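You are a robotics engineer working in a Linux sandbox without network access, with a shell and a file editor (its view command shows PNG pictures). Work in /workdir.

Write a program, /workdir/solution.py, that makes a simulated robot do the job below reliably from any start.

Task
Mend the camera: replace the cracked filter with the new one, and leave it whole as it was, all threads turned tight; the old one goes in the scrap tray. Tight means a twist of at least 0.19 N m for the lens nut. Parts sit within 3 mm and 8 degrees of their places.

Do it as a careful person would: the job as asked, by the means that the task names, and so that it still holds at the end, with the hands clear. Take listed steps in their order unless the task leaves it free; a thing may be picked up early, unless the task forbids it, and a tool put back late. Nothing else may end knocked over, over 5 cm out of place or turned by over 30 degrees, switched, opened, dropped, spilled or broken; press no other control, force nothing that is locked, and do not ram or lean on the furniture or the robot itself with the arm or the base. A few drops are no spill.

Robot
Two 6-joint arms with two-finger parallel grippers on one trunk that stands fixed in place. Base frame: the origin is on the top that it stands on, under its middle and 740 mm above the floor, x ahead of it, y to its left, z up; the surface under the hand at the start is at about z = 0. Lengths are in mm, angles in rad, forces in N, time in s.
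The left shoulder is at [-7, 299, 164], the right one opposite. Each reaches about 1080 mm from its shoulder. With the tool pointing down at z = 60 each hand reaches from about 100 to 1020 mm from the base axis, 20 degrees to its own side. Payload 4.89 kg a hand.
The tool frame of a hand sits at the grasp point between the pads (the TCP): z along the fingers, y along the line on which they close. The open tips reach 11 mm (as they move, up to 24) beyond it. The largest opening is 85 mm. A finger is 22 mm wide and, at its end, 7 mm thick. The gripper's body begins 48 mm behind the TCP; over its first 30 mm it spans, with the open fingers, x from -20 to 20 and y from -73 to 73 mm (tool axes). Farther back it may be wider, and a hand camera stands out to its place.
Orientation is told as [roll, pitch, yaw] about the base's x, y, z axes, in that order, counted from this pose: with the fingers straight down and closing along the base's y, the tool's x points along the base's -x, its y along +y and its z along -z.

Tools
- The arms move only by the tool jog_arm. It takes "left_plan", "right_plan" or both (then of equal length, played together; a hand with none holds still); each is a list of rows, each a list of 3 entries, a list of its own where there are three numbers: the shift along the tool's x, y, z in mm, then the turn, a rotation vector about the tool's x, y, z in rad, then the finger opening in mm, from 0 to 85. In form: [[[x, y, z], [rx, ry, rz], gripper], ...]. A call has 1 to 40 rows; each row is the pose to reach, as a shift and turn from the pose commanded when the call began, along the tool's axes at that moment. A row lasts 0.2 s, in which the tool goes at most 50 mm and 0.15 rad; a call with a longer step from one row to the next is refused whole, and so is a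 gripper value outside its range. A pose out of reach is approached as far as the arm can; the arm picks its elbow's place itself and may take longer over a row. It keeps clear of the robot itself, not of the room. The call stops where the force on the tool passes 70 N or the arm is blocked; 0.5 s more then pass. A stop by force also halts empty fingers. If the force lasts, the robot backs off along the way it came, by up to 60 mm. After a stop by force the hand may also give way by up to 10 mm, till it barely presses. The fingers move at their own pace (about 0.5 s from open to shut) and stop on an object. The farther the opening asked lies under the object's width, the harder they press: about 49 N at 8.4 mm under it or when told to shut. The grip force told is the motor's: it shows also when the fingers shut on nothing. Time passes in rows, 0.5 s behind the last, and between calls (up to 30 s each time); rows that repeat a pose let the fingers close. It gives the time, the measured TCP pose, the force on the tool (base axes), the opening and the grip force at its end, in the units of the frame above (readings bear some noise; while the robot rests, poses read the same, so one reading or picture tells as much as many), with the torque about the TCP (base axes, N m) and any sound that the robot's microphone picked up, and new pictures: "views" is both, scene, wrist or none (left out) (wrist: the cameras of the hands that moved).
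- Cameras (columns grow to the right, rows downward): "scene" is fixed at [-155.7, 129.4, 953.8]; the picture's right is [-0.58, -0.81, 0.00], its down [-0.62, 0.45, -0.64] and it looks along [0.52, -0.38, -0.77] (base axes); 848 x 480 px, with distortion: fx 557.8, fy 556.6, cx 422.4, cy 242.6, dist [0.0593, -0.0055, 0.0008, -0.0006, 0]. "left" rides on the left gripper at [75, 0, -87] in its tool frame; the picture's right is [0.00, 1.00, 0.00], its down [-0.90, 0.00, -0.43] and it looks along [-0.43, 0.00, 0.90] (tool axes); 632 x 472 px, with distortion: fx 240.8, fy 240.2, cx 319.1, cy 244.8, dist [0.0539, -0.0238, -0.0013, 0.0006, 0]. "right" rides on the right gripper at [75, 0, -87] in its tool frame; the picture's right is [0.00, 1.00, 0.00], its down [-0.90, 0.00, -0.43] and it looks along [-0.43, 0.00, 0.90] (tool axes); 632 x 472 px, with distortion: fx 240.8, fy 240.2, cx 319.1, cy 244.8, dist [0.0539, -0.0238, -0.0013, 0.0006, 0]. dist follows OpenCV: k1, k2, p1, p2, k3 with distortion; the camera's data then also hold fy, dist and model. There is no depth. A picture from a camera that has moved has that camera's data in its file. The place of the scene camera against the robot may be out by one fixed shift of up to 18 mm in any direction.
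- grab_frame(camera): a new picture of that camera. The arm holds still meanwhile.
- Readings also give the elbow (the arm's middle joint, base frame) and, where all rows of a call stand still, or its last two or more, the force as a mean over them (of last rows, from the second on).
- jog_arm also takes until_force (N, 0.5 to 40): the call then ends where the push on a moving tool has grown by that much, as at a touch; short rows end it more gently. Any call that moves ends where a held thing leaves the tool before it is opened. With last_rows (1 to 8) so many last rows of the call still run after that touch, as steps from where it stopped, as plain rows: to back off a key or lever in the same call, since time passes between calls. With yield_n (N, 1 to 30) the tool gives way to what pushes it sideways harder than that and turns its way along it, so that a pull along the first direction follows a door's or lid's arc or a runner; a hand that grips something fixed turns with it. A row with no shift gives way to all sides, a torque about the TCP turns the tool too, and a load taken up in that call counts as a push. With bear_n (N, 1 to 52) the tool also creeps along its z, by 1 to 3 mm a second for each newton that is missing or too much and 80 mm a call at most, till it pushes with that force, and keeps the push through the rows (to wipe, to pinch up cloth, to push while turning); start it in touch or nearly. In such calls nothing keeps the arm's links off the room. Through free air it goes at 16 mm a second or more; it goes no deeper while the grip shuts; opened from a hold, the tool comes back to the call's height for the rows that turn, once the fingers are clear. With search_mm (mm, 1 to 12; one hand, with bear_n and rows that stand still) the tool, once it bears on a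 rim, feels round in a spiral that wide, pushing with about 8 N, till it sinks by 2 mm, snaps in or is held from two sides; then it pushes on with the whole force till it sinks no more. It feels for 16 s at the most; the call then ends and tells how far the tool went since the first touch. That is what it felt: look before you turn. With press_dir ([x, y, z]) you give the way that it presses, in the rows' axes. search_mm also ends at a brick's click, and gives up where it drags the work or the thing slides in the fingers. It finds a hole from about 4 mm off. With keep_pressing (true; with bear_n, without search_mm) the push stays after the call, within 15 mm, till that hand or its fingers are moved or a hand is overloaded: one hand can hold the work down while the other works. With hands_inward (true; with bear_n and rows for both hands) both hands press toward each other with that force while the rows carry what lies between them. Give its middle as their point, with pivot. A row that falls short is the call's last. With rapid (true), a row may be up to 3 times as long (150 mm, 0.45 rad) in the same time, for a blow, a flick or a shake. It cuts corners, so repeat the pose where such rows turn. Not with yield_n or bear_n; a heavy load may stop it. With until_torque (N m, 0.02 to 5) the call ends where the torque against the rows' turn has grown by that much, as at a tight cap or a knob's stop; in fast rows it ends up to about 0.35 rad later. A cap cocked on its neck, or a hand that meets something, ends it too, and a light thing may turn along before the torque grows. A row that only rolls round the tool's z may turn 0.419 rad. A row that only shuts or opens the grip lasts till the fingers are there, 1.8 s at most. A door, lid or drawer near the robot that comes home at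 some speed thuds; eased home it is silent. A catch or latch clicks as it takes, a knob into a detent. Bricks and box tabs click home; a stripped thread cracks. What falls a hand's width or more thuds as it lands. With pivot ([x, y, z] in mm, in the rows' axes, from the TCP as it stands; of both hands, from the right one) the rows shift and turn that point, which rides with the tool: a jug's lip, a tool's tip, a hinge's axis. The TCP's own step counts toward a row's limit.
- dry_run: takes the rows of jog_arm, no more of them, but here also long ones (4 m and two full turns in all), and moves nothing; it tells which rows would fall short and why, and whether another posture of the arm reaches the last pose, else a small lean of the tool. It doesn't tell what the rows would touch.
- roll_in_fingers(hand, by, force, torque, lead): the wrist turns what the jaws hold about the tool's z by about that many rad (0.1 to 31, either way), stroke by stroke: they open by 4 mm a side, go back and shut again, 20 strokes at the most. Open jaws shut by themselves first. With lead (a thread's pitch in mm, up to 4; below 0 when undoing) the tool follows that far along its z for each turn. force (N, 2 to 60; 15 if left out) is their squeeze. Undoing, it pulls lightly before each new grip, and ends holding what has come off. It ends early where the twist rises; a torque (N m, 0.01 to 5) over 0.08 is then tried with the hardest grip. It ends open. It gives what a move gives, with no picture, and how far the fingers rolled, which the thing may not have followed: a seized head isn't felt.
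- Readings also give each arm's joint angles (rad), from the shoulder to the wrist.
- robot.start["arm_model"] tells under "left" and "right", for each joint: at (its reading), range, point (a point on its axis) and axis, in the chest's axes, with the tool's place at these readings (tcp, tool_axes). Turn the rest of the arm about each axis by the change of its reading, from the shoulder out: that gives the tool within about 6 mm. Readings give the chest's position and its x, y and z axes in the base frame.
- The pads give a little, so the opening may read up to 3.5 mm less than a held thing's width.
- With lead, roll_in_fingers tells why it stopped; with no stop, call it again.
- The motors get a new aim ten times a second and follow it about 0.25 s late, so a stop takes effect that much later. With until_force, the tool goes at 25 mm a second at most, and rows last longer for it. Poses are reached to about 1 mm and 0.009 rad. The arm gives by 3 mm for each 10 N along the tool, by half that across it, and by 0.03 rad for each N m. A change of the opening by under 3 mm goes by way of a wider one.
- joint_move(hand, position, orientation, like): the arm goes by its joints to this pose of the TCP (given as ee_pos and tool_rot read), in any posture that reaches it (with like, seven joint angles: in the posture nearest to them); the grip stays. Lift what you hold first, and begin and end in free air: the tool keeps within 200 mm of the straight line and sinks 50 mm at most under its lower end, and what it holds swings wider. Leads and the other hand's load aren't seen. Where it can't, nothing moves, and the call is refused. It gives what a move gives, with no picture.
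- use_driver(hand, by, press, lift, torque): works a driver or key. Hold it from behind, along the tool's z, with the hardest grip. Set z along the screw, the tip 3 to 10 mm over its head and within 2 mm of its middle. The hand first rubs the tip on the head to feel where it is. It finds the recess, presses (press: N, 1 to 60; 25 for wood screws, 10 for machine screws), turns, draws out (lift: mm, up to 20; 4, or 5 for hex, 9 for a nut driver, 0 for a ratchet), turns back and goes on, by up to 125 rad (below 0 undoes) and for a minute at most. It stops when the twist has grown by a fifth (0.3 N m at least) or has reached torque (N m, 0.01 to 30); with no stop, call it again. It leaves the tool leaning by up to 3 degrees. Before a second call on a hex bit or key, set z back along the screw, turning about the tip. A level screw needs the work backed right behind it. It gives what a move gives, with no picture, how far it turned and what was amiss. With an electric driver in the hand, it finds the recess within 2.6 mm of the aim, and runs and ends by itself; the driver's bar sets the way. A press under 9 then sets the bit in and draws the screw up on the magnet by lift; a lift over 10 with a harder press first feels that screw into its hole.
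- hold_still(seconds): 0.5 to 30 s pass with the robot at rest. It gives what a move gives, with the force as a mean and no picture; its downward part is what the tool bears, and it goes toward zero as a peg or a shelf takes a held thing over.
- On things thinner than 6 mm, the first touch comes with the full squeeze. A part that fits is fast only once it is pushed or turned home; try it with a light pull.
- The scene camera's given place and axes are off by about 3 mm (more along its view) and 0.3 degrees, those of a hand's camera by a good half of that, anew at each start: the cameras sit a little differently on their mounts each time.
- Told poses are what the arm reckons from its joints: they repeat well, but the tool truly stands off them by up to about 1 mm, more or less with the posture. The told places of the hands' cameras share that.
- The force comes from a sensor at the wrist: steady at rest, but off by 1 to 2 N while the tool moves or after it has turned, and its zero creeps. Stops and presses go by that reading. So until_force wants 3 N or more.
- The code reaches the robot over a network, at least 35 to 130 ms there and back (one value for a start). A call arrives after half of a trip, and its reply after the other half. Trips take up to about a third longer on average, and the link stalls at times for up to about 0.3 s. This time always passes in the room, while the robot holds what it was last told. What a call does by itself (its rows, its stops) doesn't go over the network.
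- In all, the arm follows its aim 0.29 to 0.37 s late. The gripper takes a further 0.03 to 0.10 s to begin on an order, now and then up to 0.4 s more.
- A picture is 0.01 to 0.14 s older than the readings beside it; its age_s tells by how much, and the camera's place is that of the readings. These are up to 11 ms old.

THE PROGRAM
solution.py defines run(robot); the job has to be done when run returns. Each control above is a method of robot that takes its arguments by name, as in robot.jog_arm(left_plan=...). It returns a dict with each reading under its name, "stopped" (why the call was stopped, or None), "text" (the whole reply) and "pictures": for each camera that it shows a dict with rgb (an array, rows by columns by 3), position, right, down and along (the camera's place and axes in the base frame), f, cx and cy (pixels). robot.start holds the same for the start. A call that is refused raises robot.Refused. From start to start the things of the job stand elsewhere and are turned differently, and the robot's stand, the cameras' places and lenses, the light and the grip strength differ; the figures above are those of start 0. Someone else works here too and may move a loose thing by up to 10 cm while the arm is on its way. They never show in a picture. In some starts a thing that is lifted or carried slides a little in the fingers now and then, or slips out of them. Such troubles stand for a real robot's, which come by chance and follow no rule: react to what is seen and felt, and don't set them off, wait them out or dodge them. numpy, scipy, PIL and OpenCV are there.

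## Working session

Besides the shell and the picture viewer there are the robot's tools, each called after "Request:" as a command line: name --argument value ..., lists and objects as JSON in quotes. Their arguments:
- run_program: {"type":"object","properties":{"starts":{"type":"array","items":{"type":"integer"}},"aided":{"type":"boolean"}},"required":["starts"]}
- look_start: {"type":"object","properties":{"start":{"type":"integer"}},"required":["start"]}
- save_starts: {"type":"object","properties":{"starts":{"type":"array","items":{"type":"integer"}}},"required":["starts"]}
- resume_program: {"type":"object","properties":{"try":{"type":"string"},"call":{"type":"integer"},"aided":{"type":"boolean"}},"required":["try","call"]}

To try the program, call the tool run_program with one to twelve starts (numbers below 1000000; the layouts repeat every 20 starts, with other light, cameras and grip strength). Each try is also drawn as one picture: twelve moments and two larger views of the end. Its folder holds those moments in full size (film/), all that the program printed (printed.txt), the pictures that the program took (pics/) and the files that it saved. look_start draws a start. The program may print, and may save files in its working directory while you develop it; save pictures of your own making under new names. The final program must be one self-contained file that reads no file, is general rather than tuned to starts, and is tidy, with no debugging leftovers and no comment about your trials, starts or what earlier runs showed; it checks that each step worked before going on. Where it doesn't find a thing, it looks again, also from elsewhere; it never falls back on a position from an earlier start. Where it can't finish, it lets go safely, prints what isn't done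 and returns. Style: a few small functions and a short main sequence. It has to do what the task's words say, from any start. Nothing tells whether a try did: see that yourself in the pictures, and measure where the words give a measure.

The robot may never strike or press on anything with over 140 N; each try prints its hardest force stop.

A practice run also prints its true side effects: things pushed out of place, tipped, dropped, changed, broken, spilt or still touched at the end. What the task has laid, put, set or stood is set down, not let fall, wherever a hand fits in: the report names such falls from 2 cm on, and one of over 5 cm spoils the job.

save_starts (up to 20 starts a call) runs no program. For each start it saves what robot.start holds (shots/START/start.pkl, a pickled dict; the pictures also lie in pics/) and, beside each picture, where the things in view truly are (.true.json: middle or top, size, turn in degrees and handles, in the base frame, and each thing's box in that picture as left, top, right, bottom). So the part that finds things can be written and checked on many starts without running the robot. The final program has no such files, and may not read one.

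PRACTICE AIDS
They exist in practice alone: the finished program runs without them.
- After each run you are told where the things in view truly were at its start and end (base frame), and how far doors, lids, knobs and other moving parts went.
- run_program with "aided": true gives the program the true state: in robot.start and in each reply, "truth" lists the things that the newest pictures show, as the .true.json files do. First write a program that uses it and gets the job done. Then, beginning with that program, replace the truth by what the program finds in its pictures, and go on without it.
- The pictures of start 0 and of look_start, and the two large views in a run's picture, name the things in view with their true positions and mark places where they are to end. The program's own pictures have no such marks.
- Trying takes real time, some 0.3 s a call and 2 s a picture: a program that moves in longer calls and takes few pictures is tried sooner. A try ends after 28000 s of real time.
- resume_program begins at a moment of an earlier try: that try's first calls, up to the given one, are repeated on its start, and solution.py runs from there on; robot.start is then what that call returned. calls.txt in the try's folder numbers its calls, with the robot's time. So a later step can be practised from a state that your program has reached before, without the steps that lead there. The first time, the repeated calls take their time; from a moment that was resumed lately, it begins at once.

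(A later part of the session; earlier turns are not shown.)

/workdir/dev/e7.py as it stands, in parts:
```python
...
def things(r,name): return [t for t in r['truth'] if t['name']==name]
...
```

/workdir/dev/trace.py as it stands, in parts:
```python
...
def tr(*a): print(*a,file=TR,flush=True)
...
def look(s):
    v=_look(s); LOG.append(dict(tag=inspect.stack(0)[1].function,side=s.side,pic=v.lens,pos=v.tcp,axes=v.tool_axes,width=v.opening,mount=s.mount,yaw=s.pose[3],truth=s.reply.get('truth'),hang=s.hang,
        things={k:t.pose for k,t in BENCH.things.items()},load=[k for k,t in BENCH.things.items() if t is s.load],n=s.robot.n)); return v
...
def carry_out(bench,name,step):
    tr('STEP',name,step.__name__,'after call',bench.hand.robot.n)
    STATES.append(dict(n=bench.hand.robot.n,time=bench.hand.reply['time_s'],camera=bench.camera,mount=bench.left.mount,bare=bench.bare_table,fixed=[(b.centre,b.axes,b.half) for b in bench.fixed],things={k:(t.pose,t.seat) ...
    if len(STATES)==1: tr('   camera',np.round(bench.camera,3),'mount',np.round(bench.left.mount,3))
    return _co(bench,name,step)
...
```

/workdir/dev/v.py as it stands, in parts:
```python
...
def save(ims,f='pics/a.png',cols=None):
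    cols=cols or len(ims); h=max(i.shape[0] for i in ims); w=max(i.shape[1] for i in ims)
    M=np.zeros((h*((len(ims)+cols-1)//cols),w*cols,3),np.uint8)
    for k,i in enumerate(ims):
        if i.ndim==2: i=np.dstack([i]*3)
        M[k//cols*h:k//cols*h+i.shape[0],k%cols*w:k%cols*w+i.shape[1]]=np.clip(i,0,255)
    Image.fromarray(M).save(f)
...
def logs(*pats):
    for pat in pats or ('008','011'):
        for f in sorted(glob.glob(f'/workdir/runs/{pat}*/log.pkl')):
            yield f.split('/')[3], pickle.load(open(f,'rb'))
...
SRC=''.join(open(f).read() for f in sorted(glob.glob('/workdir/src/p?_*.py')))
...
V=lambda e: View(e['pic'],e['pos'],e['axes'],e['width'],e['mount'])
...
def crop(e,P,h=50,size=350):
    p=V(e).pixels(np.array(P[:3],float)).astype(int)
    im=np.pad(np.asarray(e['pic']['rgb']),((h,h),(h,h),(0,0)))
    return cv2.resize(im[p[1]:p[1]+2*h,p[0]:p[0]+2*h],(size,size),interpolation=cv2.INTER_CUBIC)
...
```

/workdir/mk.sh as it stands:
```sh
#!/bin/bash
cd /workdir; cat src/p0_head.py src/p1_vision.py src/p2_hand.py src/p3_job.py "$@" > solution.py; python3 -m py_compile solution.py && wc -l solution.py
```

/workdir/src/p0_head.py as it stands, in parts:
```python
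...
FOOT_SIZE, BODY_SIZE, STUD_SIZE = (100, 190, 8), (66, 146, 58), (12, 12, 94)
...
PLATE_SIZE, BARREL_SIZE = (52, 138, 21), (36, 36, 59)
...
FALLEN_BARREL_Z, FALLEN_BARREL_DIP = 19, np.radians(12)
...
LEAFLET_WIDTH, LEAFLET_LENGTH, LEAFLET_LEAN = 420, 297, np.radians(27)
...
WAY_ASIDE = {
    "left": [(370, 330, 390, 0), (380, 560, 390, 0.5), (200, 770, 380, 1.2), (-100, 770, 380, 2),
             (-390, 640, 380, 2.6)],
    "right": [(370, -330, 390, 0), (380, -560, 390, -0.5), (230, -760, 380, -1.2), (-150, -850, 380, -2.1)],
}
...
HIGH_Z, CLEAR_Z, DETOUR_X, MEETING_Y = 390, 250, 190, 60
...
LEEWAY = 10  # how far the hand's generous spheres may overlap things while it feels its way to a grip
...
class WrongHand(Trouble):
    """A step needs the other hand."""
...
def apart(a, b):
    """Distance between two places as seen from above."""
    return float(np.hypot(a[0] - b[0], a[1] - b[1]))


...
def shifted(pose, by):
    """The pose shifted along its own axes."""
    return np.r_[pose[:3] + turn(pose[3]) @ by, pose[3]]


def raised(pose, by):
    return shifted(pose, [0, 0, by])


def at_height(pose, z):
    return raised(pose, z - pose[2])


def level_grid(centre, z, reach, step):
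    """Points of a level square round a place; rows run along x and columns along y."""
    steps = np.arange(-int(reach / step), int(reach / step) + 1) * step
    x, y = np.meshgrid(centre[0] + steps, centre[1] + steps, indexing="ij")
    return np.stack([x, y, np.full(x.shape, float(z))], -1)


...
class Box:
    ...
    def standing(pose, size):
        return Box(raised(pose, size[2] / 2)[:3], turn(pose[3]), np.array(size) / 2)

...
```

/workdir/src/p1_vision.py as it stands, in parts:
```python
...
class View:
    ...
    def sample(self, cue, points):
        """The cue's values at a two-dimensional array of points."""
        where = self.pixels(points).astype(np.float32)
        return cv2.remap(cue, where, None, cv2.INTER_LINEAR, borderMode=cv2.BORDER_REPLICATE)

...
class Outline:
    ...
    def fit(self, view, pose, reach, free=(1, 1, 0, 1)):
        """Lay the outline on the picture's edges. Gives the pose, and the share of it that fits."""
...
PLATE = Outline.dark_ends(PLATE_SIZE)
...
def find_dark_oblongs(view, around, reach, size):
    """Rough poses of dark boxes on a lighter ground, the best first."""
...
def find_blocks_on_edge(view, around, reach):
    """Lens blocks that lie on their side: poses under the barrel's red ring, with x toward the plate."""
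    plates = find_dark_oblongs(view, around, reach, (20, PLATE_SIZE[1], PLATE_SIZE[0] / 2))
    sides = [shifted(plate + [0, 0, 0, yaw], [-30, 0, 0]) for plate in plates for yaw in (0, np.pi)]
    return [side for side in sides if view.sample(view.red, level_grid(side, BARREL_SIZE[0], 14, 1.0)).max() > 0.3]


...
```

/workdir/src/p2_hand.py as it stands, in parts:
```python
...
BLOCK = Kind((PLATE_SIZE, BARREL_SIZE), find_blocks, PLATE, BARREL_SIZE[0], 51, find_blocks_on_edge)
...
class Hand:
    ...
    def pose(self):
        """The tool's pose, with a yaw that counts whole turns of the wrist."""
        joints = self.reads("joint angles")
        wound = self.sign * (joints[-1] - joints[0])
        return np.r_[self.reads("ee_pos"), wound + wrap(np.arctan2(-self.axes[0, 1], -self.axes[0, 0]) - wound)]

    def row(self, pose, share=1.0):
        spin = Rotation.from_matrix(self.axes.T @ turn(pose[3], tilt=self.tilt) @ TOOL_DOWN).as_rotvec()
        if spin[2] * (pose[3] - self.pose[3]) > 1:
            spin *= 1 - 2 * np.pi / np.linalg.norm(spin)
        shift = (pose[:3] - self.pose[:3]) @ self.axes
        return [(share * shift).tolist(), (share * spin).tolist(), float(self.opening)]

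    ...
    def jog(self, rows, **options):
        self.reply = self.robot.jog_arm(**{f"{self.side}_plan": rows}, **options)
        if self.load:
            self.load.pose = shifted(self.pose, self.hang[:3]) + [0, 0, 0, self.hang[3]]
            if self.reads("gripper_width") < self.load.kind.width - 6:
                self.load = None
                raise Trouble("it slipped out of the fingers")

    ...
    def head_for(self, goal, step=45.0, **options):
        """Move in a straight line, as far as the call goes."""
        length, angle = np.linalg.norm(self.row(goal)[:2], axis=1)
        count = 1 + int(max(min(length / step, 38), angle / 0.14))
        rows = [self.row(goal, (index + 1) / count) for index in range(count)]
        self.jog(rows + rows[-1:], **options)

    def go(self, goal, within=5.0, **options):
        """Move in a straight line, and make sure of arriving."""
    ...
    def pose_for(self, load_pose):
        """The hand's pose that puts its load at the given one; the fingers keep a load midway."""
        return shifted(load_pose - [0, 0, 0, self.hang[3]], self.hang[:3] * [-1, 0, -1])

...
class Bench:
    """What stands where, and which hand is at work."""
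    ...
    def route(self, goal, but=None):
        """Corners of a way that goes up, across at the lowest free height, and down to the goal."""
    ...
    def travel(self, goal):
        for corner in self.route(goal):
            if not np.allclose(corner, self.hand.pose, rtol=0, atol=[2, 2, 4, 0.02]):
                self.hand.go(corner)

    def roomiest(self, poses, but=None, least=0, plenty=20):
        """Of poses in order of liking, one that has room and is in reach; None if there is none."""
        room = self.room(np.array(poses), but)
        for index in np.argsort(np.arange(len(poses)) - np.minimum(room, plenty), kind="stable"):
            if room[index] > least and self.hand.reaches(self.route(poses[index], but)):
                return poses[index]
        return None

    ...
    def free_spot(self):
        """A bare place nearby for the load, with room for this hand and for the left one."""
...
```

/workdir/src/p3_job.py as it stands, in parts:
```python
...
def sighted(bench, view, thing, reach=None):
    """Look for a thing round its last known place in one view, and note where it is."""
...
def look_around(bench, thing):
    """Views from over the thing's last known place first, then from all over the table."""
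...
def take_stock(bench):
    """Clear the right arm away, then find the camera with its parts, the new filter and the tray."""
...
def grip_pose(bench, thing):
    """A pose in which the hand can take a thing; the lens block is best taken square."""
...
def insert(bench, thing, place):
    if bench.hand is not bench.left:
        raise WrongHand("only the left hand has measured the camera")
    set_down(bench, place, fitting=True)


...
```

View /workdir/runs/028_start312/film.png

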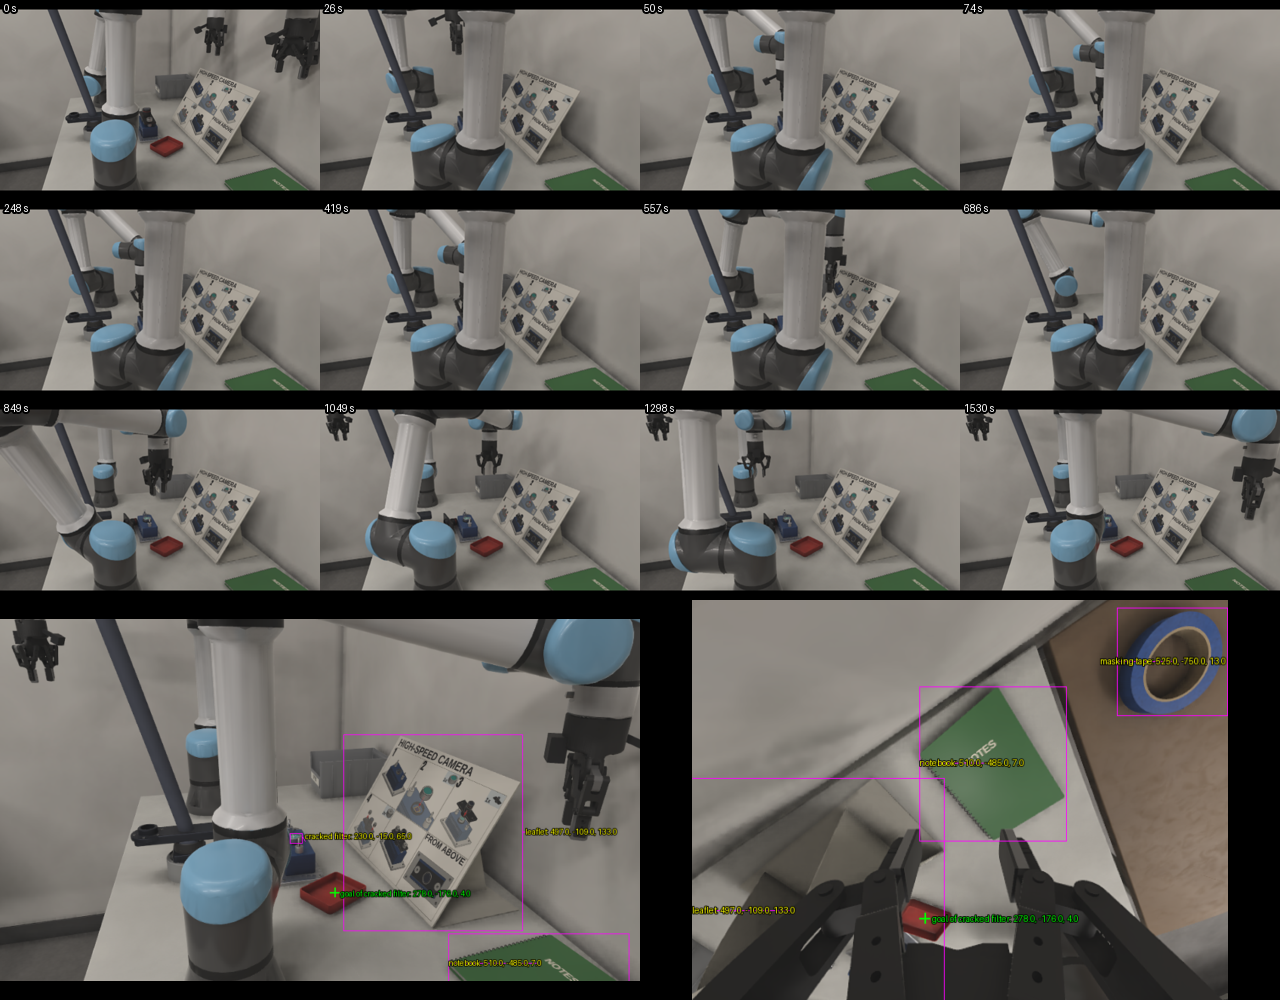

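```bash
cd /workdir && cat > dev/t8.py <<'E'
import sys; sys.path.insert(0,'dev')
from v import *; exec(SRC)
for name,L in logs('028_start312'):
    ims=[]
    I=[i for i,e in enumerate(L) if e['n']>108][:16]
    for i in I:
        e=L[i]; v=V(e)
        ps=list(find_blocks_on_edge(v,np.array([110,117,0,0.]),220))
        print(i,e['tag'],e['pos'],[np.round(p[[0,1,3]],1).tolist() for p in ps])
        if len(ims)<12: ims.append(crop(e,[164,52,26],90,300))
    save(ims,cols=4)
E
python3 dev/t8.py
```

```text
22 look_around [ 111.1  117.   248. ] [[176.0, 66.0, 3.1]]
23 look_around [ 111.7  117.2  300.1] [[181.5, 56.2, 3.3]]
24 look_around [ 120.2  149.5  250.4] [[176.0, 69.0, 3.1]]
25 look_around [ 119.     0.5  249.9] [[178.5, 56.2, 3.3], [279.8, -172.3, 0.3], [336.2, -151.7, 3.5]]
26 look_around [ -9.1 150.1 250.7] [[172.5, 59.2, 3.3]]
27 look_around [ 249.9  150.3  251.2] [[184.9, 56.6, 3.2]]
28 look_around [ 250.3    0.2  250.8] [[184.5, 56.2, 3.3], [263.0, -192.0, 3.1], [236.8, -113.4, -1.0], [271.2, -162.6, 2.2]]
29 look_around [ 121.  -150.6  251.4] [[173.0, 69.0, 3.1], [194.0, -183.0, 0.0], [254.0, -183.0, 3.1]]
30 look_around [ 380.5  149.7  252.1] [[245.8, -107.4, -1.0], [280.2, -156.6, 2.2], [190.5, 36.8, 3.0]]
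31 look_around [380.3  -0.2 252.7] [[254.0, -109.0, -1.0], [284.0, -161.0, 2.1], [296.5, -176.2, 0.2], [355.5, -165.8, 3.3], [449.0, 3.0, 3.1], [266.0, -189.0, 3.1]]Traceback (most recent call last):
  File "/workdir/dev/t8.py", line 10, in <module>
    if len(ims)<12: ims.append(crop(e,[164,52,26],90,300))
                               ~~~~^^^^^^^^^^^^^^^^^^^^^^
  File "<string>", line 1043, in crop
cv2.error: OpenCV(4.12.0) /io/opencv/modules/imgproc/src/resize.cpp:4208: error: (-215:Assertion failed) !ssize.empty() in function 'resize'
```

View /workdir/pics/a.png

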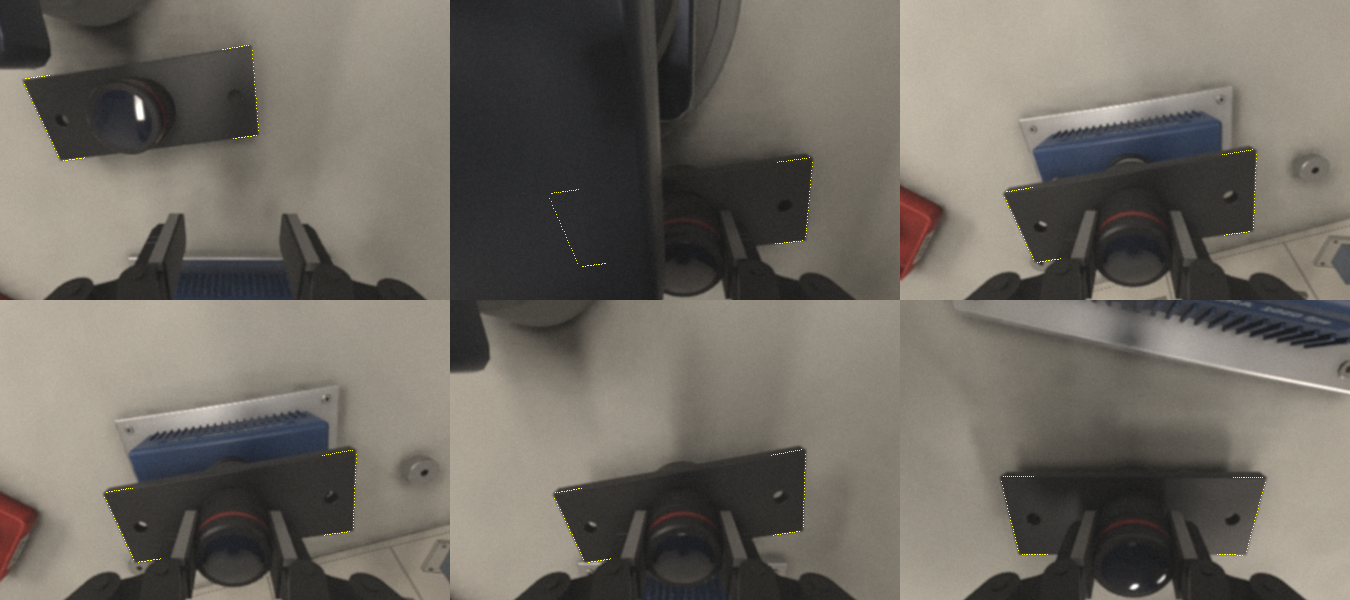

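```bash
cd /workdir && sed -i 's/len(ims)<12/len(ims)<8/; s/\[:16\]/[:8]/' dev/t8.py && python3 dev/t8.py >/dev/null
```

```text
(no output)
```

View /workdir/pics/a.png

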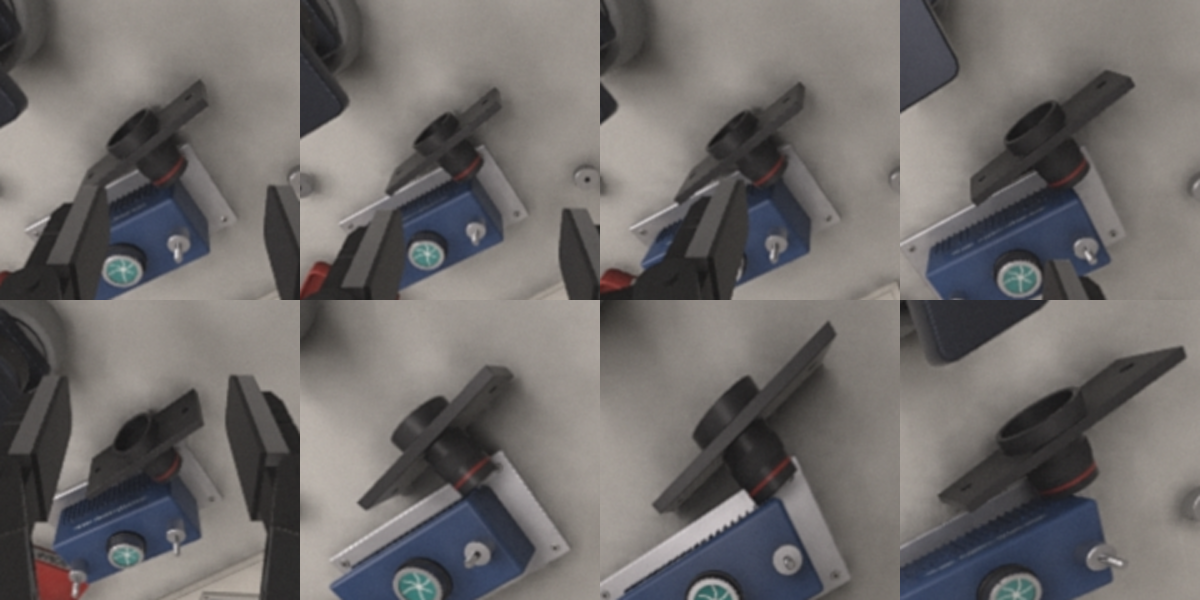

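```bash
cd /workdir && python3 - <<'E'
import sys; sys.path.insert(0,'dev'); from ed import sub
sub(0,'from itertools import product','from itertools import islice, product',
'''LEAFLET_WIDTH, LEAFLET_LENGTH, LEAFLET_LEAN = 420, 297, np.radians(27)
''','''LEAFLET_WIDTH, LEAFLET_LENGTH, LEAFLET_LEAN = 420, 297, np.radians(27)
WORK_DEPTH = 400  # no part of a hand is to go farther than this beyond the camera
''')
sub(1,'''def find_blocks(view, around, reach):
    """Lens blocks with their foot as high as `around`, by the outline of the plate."""
    rough = [PLATE.fit(view, pose, 10)[0] for pose in find_dark_oblongs(view, around, reach, PLATE_SIZE)]
    fits = [PLATE.fit(view, pose, 3) for pose in [around] + rough]
''','''def is_colourless(view, pose):
    return abs(np.median(view.sample(view.red, level_grid(pose, pose[2] + PLATE_SIZE[2], 24, 2.0)))) < 0.18


def find_blocks(view, around, reach):
    """Lens blocks with their foot as high as `around`, by the outline of the plate."""
    rough = [PLATE.fit(view, pose, 10)[0] for pose in find_dark_oblongs(view, around, reach, PLATE_SIZE)]
    fits = [PLATE.fit(view, pose, 3) for pose in [around] + rough if is_colourless(view, pose)]
''','''poses under the barrel's red ring, with x toward the plate''','''poses of the barrel at its red ring, with x toward the plate''',
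'''    sides = [shifted(plate + [0, 0, 0, yaw], [-30, 0, 0]) for plate in plates for yaw in (0, np.pi)]
''','''    sides = [shifted(plate + [0, 0, 0, yaw], [-30, 0, FALLEN_BARREL_Z])
             for plate in plates if is_colourless(view, plate) for yaw in (0, np.pi)]
''')
sub(2,'''        self.travel(np.array(WAY_ASIDE[self.hand.side][0], float))
''','''        self.hand.head_for(at_height(self.hand.pose, HIGH_Z))
        self.hand.go(WAY_ASIDE[self.hand.side][0])
''')
sub(3,'''    bench.fixed += [Box.standing(camera, FOOT_SIZE), Box.standing(camera, BODY_SIZE)]
''','''    bench.fixed += [Box.standing(camera, FOOT_SIZE), Box.standing(camera, BODY_SIZE),
                    Box.standing(shifted(camera, [WORK_DEPTH + 500, 0, 0]), (1000, 2000, 1000))]
''','''def grip_pose(bench, thing):''','''def grip_pose(bench, thing, choices=12):''',
'''    grip = bench.roomiest(poses, thing, least=-LEEWAY - 3 * bench.mishaps, plenty=4 if thing.kind is BLOCK else 20)
''','''    least, plenty = -LEEWAY - 3 * bench.mishaps, 4 if thing.kind is BLOCK else 20
    grip = bench.roomiest(poses[:choices], thing, least, plenty)
''','''grip_pose(bench, block)
''','''grip_pose(bench, block, choices=2)
''','''    thing.pose = pose
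    (right_block''','''    thing.pose = at_height(pose, 0)
    (right_block''','''    for view in look_around(bench, thing):
        if sighted(bench, view, thing):
''','''    for view in islice(look_around(bench, thing), 6 + 3 * bench.mishaps):
        if sighted(bench, view, thing):
''')
E
cat > dev/t9.py <<'E'
import sys; sys.path.insert(0,'dev')
from v import *; exec(SRC)
st=lambda view,pose: round(float(np.median(view.sample(view.red, level_grid(pose, pose[2] + PLATE_SIZE[2], 24, 2.0)))),2)
al=[]
for name,L in logs('028','027','018','013'):
    for i,e in enumerate(L):
        if 'things' in e and 'lens block' in e['things'] and abs(e['width']-50)<1 and '312' not in name:
            v=V(e); p=e['things']['lens block']
            q,s=PLATE.fit(v,p,3)
            if s>.8: al.append(st(v,q))
print(len(al),np.percentile(al,[0,1,50,99,100]))
for name,L in logs('028_start312'):
    for i in range(22,60):
        e=L[i]; v=V(e); a=np.array([110,117,0,0.])
        print(i,[np.round(p[[0,1,3]],1).tolist() for p in find_blocks_on_edge(v,a,220)],'UP',[(np.round(p[:2]).tolist(),st(v,p)) for p in find_blocks(v,a,220+apart(a,v.tcp))])
E
python3 dev/t9.py; cat dev/drops.py
```

```text
184 [-0.08 -0.07 -0.05 -0.02 -0.02]
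22 [[176.0, 66.0, 3.1]] UP []
23 [[181.5, 56.2, 3.3]] UP []
24 [[176.0, 69.0, 3.1]] UP []
25 [[178.5, 56.2, 3.3]] UP []
26 [[172.5, 59.2, 3.3]] UP []
27 [[184.9, 56.6, 3.2]] UP []
28 [[184.5, 56.2, 3.3]] UP []
29 [[173.0, 69.0, 3.1]] UP []
30 [[190.5, 36.8, 3.0]] UP []
31 [[449.0, 3.0, 3.1]] UP []
32 [] UP []
33 [[284.2, -69.7, 2.7], [188.0, 66.0, 3.1]] UP []
34 [] UP []
35 [] UP []
36 [] UP []
37 [] UP [([353.0, 623.0], 0.0)]
38 [] UP []
39 [] UP []
40 [[449.0, 6.0, 3.1]] UP []
41 [] UP []
42 [[181.5, 53.2, 3.3]] UP []
43 [[181.5, 53.2, 3.3]] UP []
44 [[181.5, 53.2, 3.3], [200.0, 78.0, -1.6]] UP []
45 [[178.9, 56.6, 3.2]] UP []
46 [[248.0, -192.0, 3.1]] UP []
47 [[184.5, 56.2, 3.3], [449.0, -0.0, 3.1]] UP []
48 [[184.5, 56.2, 3.3]] UP []
49 [] UP []
50 [[449.0, 39.0, 3.1]] UP []
51 [] UP []
52 [[184.5, 44.2, 3.3]] UP []
53 [[449.0, -15.0, 3.1]] UP []
54 [[175.5, 53.2, 3.3]] UP []
55 [] UP []
56 [] UP []
57 [] UP []
58 [] UP []
59 [] UP []

# ---- development: how do dropped parts land?
def truth_of(hand,name,near):
    ts=[t for t in hand.reply['truth'] if t['name']==name and t['centre'][2]<75]
    return min(ts,key=lambda t:apart(t['centre'],near)) if ts else None
def drop_series(bench,key,name,count,rng):
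    hand,thing=bench.hand,bench.things[key]
    take(bench,thing)
    bare=bench.bare_table; bare=bare[(bare[:,0]>250)&(bare[:,0]<480)&(bare[:,1]>-300)&(bare[:,1]<330)]
    spot=bare[np.minimum(bare[:,2],bench.room(np.c_[bare[:,:2],np.full(len(bare),26),np.zeros(len(bare))])+40).argmax()]
    for k in range(count):
        a=rng.uniform(0,6.28); z=rng.uniform(60,120)+thing.kind.grip_z; d=np.array([np.cos(a),np.sin(a),0,0])*40
        mid=np.array([*spot[:2],z,0]); bench.travel(mid-d)
        rows=[hand.row(p) for p in np.linspace(mid-d,mid+d+[0,0,0,-.8*(k%2)],7)[1:]]
        for r in rows[2:]: r[2]=thing.kind.width+6
        hand.load=None; hand.opening=thing.kind.width+16; hand.jog(rows)
        hand.go(at_height(mid,250)); hand.look(); t=truth_of(hand,name,mid)
        if not t: hand.go(at_height(mid,300)+[-80,0,0,0]); hand.look(); t=truth_of(hand,name,mid)
        print(name,round(z-thing.kind.grip_z),t and (t['tilt'],t['centre'][2],round(apart(t['centre'],mid)),len(LOG)))
        if not t: return
        thing.pose=np.array([*t['centre'][:2],0,wrap(np.radians(t['yaw']+90),np.pi)])
        grip=grip_pose(bench,thing)
        if grip is None: return
        bench.travel(raised(grip,110)); hand.look()
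        if thing.kind is BLOCK and t['tilt']>5:
            hand.go(raised(grip,110)+[0,0,0,-1]); hand.look(); return
        hand.go(raised(grip,45)); hand.look()
        if k==count-1: return
        hand.creep(grip); hand.set_fingers(0); hand.look(); print('  w',hand.reads('gripper_width'))
        hand.go(raised(grip,70))
def _run(robot):
    bench=Bench(robot); take_stock(bench); rng=np.random.default_rng(int(bench.camera[0]))
    for key,name,count in (('new filter','new filter',6),('left nut','lens nut',4),('right nut','lens nut',3),('lens block','lens block',5)):
        try: drop_series(bench,key,name,count,rng)
        except Trouble as t: print(t)
        bench.hand.set_fingers(60); bench.hand.go(at_height(bench.hand.pose,170))
```

```bash
cd /workdir && cat > dev/drops2.py <<'E'

# ---- development: drop parts on their real ways and recover
NAMES={'left nut':'lens nut','right nut':'lens nut'}
def _run(robot):
    bench=Bench(robot); take_stock(bench); rng=np.random.default_rng(int(bench.camera[0]*1e5))
    def dropper(key):
        def drop(bench,thing):
            hand=bench.hand
            if hand is not bench.left: raise WrongHand('left')
            a=raised(hand.pose_for(thing.seat),34); bench.travel(a)
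            b=raised(hand.pose_for(bench.free_spot() if key!='cracked filter' else at_height(np.r_[bench.things['scrap tray'].pose[:3],0],4)),34)
            top=bench.route(b)[0]; b=at_height(b,top[2]); hand.go(top); a=top
            n=int(apart(a,b)/45)+1; k=int(rng.integers(0,min(n,4)))
            if rng.random()<.4: hand.go(b); a,b=b,a; k=n-k
            rows=[hand.row(p) for p in np.linspace(a,np.r_[b[:3],a[3]],n+1)[1:]]; rows+=[list(rows[-1]) for _ in range(3)]
            for r in rows[k+1:]: r[2]=thing.kind.width+6
            hand.load=None; hand.opening=thing.kind.width+16; hand.jog(rows); thing.pose=raised(hand.pose,-thing.kind.grip_z)
            hand.go(at_height(hand.pose,300)); hand.look()
            ts=[t for t in hand.reply['truth'] if t['name']==NAMES.get(key,key) and not any(o is not thing and o.kind is thing.kind and apart(o.pose,t['centre'])<5 for o in bench.things.values())]
            s=f"{key[0]}{key.split()[1][0]} {[(t['tilt'],*np.round(np.array(t['centre'])-bench.camera[:3]).astype(int).tolist()) for t in ts]}".replace(', ',',')
            print(s); tr('DROP',s)
        return drop
    try:
        for key,count,last in (('left nut',3,put_aside),('right nut',2,put_aside),('lens block',4,put_aside),('cracked filter',2,put_in_tray),('new filter',2,put_in_place)):
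            for _ in range(count): carry_out(bench,key,dropper(key))
            carry_out(bench,key,last)
    except Trouble as t: print(t)
ATTEMPTS=5
E
./mk.sh dev/trace.py dev/drops2.py
```

```text
1113 solution.py
```

Request:
run_program --starts '[0,3,9,12,13,15,16,18,20,29]' --aided true

```text
start 0: the program ran to its end; ended at 932 s after 465 calls; force stops 0; side effects: cr nut on the floor; picture: runs/029_start0/film.png
truly, at the start (base frame, mm): new filter middle [175.0, -89.0, 7.0], turned -114.0 degrees; lens block middle [280.0, -65.0, 89.0], turned -90.0 degrees; lens nut middle [280.0, -9.0, 88.0], turned -90.0 degrees; lens nut middle [280.0, -121.0, 88.0], turned -90.0 degrees; scrap tray top [280.0, -385.0, 4.0], turned -90.0 degrees; leaflet middle [545.0, -15.0, 133.0], turned -86.0 degrees; notebook middle [560.0, -535.0, 7.0], turned -83.0 degrees; masking tape middle [575.0, -800.0, 13.0], turned -90.0 degrees
truly, at the end (base frame, mm): new filter middle [175.0, -89.0, 7.0], turned -114.0 degrees; lens block middle [280.0, -65.0, 89.0], turned -90.0 degrees; lens nut middle [376.0, 151.0, 8.0], turned 88.0 degrees; scrap tray top [280.0, -385.0, 4.0], turned -90.0 degrees
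ln [(180,129,33,8)]
Turning the nut over.
The left nut: left.
ln [(0,7,90,16)]
ln [(0,105,221,8)]
rn [(52,-443,757,-727)]
The right nut: it is nowhere to be seen.
The right nut: it is nowhere to be seen.
The right nut: it is nowhere to be seen.
The right nut: it is nowhere to be seen.
The right nut: it is nowhere to be seen.
too many mishaps with the right nut

start 3: the program ran to its end; ended at 459 s after 200 calls; force stops 2, the hardest at 70 N; side effects: cr nut on the floor; picture: runs/029_start3/film.png
truly, at the start (base frame, mm): new filter middle [322.0, -238.0, 7.0], turned 117.0 degrees; lens block middle [230.0, -65.0, 89.0], turned -90.0 degrees; lens nut middle [230.0, -9.0, 88.0], turned -90.0 degrees; lens nut middle [230.0, -121.0, 88.0], turned -90.0 degrees; scrap tray top [165.0, -291.0, 4.0], turned -27.0 degrees; leaflet middle [449.0, 26.0, 133.0], turned -98.0 degrees; notebook middle [510.0, -535.0, 7.0], turned -83.0 degrees; masking tape middle [525.0, -800.0, 13.0], turned -90.0 degrees
truly, at the end (base frame, mm): new filter middle [322.0, -238.0, 7.0], turned 117.0 degrees; lens block middle [230.0, -65.0, 89.0], turned -90.0 degrees; lens nut middle [230.0, -121.0, 88.0], turned -90.0 degrees; scrap tray top [165.0, -291.0, 4.0], turned -27.0 degrees; parts bin middle [506.0, 425.0, 63.0], turned -91.0 degrees; leaflet middle [449.0, 26.0, 133.0], turned -98.0 degrees
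ln [(0,7,148,8)]
ln [(90,-22,626,-53)]
The left nut: it is nowhere to be seen.
The left nut: the hand was stopped on its way.
The left nut: it is nowhere to be seen.
The left nut: the hand was stopped on its way.
The left nut: the hand was stopped on its way.
too many mishaps with the left nut

start 9: the program ran to its end; ended at 637 s after 351 calls; force stops 0; side effects: cr nut on the floor; picture: runs/029_start9/film.png
truly, at the start (base frame, mm): new filter middle [395.0, -190.0, 7.0], turned -89.0 degrees; lens block middle [280.0, -15.0, 89.0], turned -90.0 degrees; lens nut middle [280.0, 41.0, 88.0], turned -90.0 degrees; lens nut middle [280.0, -71.0, 88.0], turned -90.0 degrees; scrap tray top [280.0, -335.0, 4.0], turned -90.0 degrees; leaflet middle [562.0, -108.0, 133.0], turned -94.0 degrees; notebook middle [560.0, -485.0, 7.0], turned -83.0 degrees; scrap tray middle [280.0, -335.0, 11.0], turned -90.0 degrees
truly, at the end (base frame, mm): new filter middle [395.0, -190.0, 7.0], turned -89.0 degrees; lens block middle [280.0, -15.0, 89.0], turned -90.0 degrees; lens nut middle [280.0, -71.0, 88.0], turned -90.0 degrees; scrap tray top [280.0, -335.0, 4.0], turned -90.0 degrees; scrap tray middle [280.0, -335.0, 11.0], turned -90.0 degrees
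ln [(0,-68,94,8)]
ln [(90,-173,-42,13)]
The left nut: it lay on its side.
ln [(0,-42,976,-732)]
The left nut: it is nowhere to be seen.
The left nut: it is nowhere to be seen.
The left nut: it is nowhere to be seen.
The left nut: it is nowhere to be seen.
The left nut: it is nowhere to be seen.
too many mishaps with the left nut

start 12: the program ran to its end; ended at 589 s after 298 calls; force stops 0; side effects: none; picture: runs/029_start12/film.png
truly, at the start (base frame, mm): new filter middle [82.0, -193.0, 7.0], turned 158.0 degrees; lens block middle [230.0, -15.0, 89.0], turned -90.0 degrees; lens nut middle [230.0, 41.0, 88.0], turned -90.0 degrees; lens nut middle [230.0, -71.0, 88.0], turned -90.0 degrees; scrap tray top [278.0, -176.0, 4.0], turned -150.0 degrees; leaflet middle [497.0, -109.0, 133.0], turned -85.0 degrees; notebook middle [510.0, -485.0, 7.0], turned -83.0 degrees; scrap tray middle [278.0, -176.0, 11.0], turned -150.0 degrees
truly, at the end (base frame, mm): new filter middle [82.0, -193.0, 7.0], turned 158.0 degrees; lens block middle [230.0, -15.0, 89.0], turned -90.0 degrees; lens nut middle [230.0, -71.0, 88.0], turned -90.0 degrees; scrap tray top [278.0, -176.0, 4.0], turned -150.0 degrees; parts bin middle [520.0, 485.0, 63.0], turned -90.0 degrees
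ln [(0,146,41,8)]
ln [(90,5,80,21)]
The left nut: it is nowhere to be seen.
The left nut: it is nowhere to be seen.
The left nut: it is nowhere to be seen.
The left nut: it is nowhere to be seen.
The left nut: it is nowhere to be seen.
too many mishaps with the left nut

start 13: the program ran to its end; ended at 616 s after 258 calls; force stops 0; side effects: none; picture: runs/029_start13/film.png
truly, at the start (base frame, mm): new filter middle [280.0, -229.0, 7.0], turned -59.0 degrees; lens block middle [230.0, -15.0, 89.0], turned -90.0 degrees; lens nut middle [230.0, 41.0, 88.0], turned -90.0 degrees; lens nut middle [230.0, -71.0, 88.0], turned -90.0 degrees; scrap tray top [230.0, -335.0, 4.0], turned -90.0 degrees; leaflet middle [489.0, -114.0, 133.0], turned -87.0 degrees; notebook middle [510.0, -485.0, 7.0], turned -83.0 degrees
truly, at the end (base frame, mm): new filter middle [280.0, -229.0, 7.0], turned -59.0 degrees; lens block middle [230.0, -15.0, 89.0], turned -90.0 degrees; lens nut middle [214.0, 34.0, 93.0], turned -67.0 degrees; lens nut middle [230.0, -71.0, 88.0], turned -90.0 degrees; scrap tray top [230.0, -335.0, 4.0], turned -90.0 degrees; parts bin middle [520.0, 485.0, 63.0], turned -90.0 degrees
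ln [(0,0,56,94)]
The left nut: it slipped out of the fingers.
The left nut: it is nowhere to be seen.
The left nut: it is nowhere to be seen.
The left nut: it is nowhere to be seen.
The left nut: it is nowhere to be seen.
too many mishaps with the left nut

start 15: the program ran to its end; ended at 1416 s after 700 calls; force stops 0; side effects: none; picture: runs/029_start15/film.png
truly, at the start (base frame, mm): new filter middle [310.0, -164.0, 7.0], turned 108.0 degrees; lens block middle [230.0, 35.0, 89.0], turned -90.0 degrees; lens nut middle [230.0, 91.0, 88.0], turned -90.0 degrees; lens nut middle [230.0, -21.0, 88.0], turned -90.0 degrees; scrap tray top [170.0, -247.0, 4.0], turned -22.0 degrees; leaflet middle [392.0, 165.0, 133.0], turned -84.0 degrees; notebook middle [510.0, -435.0, 7.0], turned -83.0 degrees; parts bin middle [520.0, 535.0, 63.0], turned -90.0 degrees
truly, at the end (base frame, mm): 
ln [(0,-63,48,8)]
ln [(0,-93,63,8)]
ln [(0,-24,57,88)]
rn [(0,-24,-135,8)]
rn [(90,-18,-243,13)]
The right nut: it is nowhere to be seen.
The right nut: it is nowhere to be seen.
The right nut: it is nowhere to be seen.
The right nut: the hand was stopped on its way.
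Turning the nut over.
lb []
The lens block: the hand was stopped on its way.
The lens block: the hand was stopped on its way.
The lens block: the hand was stopped on its way.
The lens block: the hand was stopped on its way.
The lens block: the hand was stopped on its way.
too many mishaps with the lens block

start 16: the program ran to its end; ended at 940 s after 493 calls; force stops 0; side effects: none; picture: runs/029_start16/film.png
truly, at the start (base frame, mm): new filter middle [461.0, -91.0, 7.0], turned 131.0 degrees; lens block middle [330.0, 85.0, 89.0], turned -90.0 degrees; lens nut middle [330.0, 141.0, 88.0], turned -90.0 degrees; lens nut middle [330.0, 29.0, 88.0], turned -90.0 degrees; scrap tray top [305.0, -141.0, 4.0], turned 155.0 degrees; leaflet middle [615.0, 48.0, 133.0], turned -91.0 degrees; scrap tray middle [305.0, -141.0, 11.0], turned 155.0 degrees; notebook middle [610.0, -385.0, 7.0], turned -83.0 degrees
truly, at the end (base frame, mm): new filter middle [461.0, -91.0, 7.0], turned 131.0 degrees; lens block middle [330.0, 85.0, 89.0], turned -90.0 degrees; lens nut middle [330.0, 29.0, 88.0], turned -90.0 degrees; scrap tray top [305.0, -141.0, 4.0], turned 155.0 degrees; scrap tray middle [305.0, -141.0, 11.0], turned 155.0 degrees; notebook middle [610.0, -385.0, 7.0], turned -83.0 degrees
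ln [(15,-63,59,9)]
The left nut: it is nowhere to be seen.
Turning the nut over.
The left nut: left.
Turning the nut over.
The left nut: left.
ln [(0,0,168,8)]
ln [(90,-19,36,93)]
The left nut: it is nowhere to be seen.
The left nut: this hand cannot get at it.
The left nut: it is nowhere to be seen.
The left nut: it is nowhere to be seen.
The left nut: it is nowhere to be seen.
too many mishaps with the left nut

start 18: the program ran to its end; ended at 1517 s after 749 calls; force stops 0; side effects: none; picture: runs/029_start18/film.png
truly, at the start (base frame, mm): new filter middle [383.0, -97.0, 7.0], turned 91.0 degrees; lens block middle [330.0, 35.0, 89.0], turned -90.0 degrees; lens nut middle [330.0, 91.0, 88.0], turned -90.0 degrees; lens nut middle [330.0, -21.0, 88.0], turned -90.0 degrees; scrap tray top [343.0, -258.0, 4.0], turned 167.0 degrees; leaflet middle [586.0, 65.0, 133.0], turned -94.0 degrees; scrap tray middle [343.0, -258.0, 11.0], turned 167.0 degrees; notebook middle [610.0, -435.0, 7.0], turned -83.0 degrees
truly, at the end (base frame, mm): new filter middle [330.0, 35.0, 65.0], turned -152.0 degrees; lens block middle [426.0, 311.0, 30.0], turned -94.0 degrees; lens nut middle [366.0, 203.0, 8.0], turned -114.0 degrees; lens nut middle [211.0, -1.0, 8.0], turned 169.0 degrees; cracked filter middle [343.0, -258.0, 11.0], turned 122.0 degrees; scrap tray top [343.0, -258.0, 4.0], turned 167.0 degrees; leaflet middle [586.0, 65.0, 133.0], turned -94.0 degrees; scrap tray middle [343.0, -258.0, 11.0], turned 167.0 degrees
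ln [(0,-125,116,8)]
ln [(180,-113,147,8)]
Turning the nut over.
The left nut: left.
ln [(0,19,129,8)]
rn [(180,-278,-217,8)]
Turning the nut over.
The right nut: left.
rn [(0,-126,-33,8)]
lb [(102,116,9,24)]
The lens block: it lay on its side.
lb [(102,-171,61,24)]
The lens block: the hand was stopped on its way.
The lens block: it lay on its side.
lb [(0,-174,94,30)]
lb [(0,123,46,30)]
cf [(0,72,-77,7)]
cf [(0,83,-13,7)]
nf [(0,-95,97,7)]
nf [(0,150,-228,7)]

start 20: the program ran to its end; ended at 952 s after 401 calls; force stops 0; side effects: none; picture: runs/029_start20/film.png
truly, at the start (base frame, mm): new filter middle [175.0, -89.0, 7.0], turned -114.0 degrees; lens block middle [280.0, -65.0, 89.0], turned -90.0 degrees; lens nut middle [280.0, -9.0, 88.0], turned -90.0 degrees; lens nut middle [280.0, -121.0, 88.0], turned -90.0 degrees; scrap tray top [280.0, -385.0, 4.0], turned -90.0 degrees; leaflet middle [545.0, -15.0, 133.0], turned -86.0 degrees; notebook middle [560.0, -535.0, 7.0], turned -83.0 degrees; masking tape middle [575.0, -800.0, 13.0], turned -90.0 degrees
truly, at the end (base frame, mm): new filter middle [175.0, -89.0, 7.0], turned -114.0 degrees; lens block middle [281.0, -65.0, 89.0], turned -90.0 degrees; lens nut middle [389.0, -329.0, 8.0], turned -13.0 degrees; lens nut middle [681.0, -415.0, 13.0], turned 155.0 degrees; scrap tray top [280.0, -385.0, 4.0], turned -90.0 degrees
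ln [(0,18,66,88)]
ln [(0,75,105,8)]
ln [(180,53,136,8)]
Turning the nut over.
rn [(0,89,-105,8)]
rn [(90,401,-350,13)]
The right nut: it is nowhere to be seen.
The right nut: this hand cannot get at it.
The right nut: it is nowhere to be seen.
The right nut: it is nowhere to be seen.
The right nut: it is nowhere to be seen.
too many mishaps with the right nut

start 29: the program ran to its end; ended at 556 s after 302 calls; force stops 0; side effects: cr nut on the floor; picture: runs/029_start29/film.png
truly, at the start (base frame, mm): new filter middle [395.0, -190.0, 7.0], turned -89.0 degrees; lens block middle [280.0, -15.0, 89.0], turned -90.0 degrees; lens nut middle [280.0, 41.0, 88.0], turned -90.0 degrees; lens nut middle [280.0, -71.0, 88.0], turned -90.0 degrees; scrap tray top [280.0, -335.0, 4.0], turned -90.0 degrees; leaflet middle [562.0, -108.0, 133.0], turned -94.0 degrees; notebook middle [560.0, -485.0, 7.0], turned -83.0 degrees; masking tape middle [575.0, -750.0, 13.0], turned -90.0 degrees
truly, at the end (base frame, mm): new filter middle [395.0, -190.0, 7.0], turned -89.0 degrees; lens block middle [280.0, -15.0, 89.0], turned -90.0 degrees; lens nut middle [280.0, -71.0, 88.0], turned -90.0 degrees; scrap tray top [280.0, -335.0, 4.0], turned -90.0 degrees; scrap tray middle [280.0, -335.0, 11.0], turned -90.0 degrees
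ln [(0,-227,150,8)]
ln [(90,180,996,-727)]
The left nut: it is nowhere to be seen.
The left nut: it is nowhere to be seen.
The left nut: it is nowhere to be seen.
The left nut: it is nowhere to be seen.
The left nut: it is nowhere to be seen.
too many mishaps with the left nut
```

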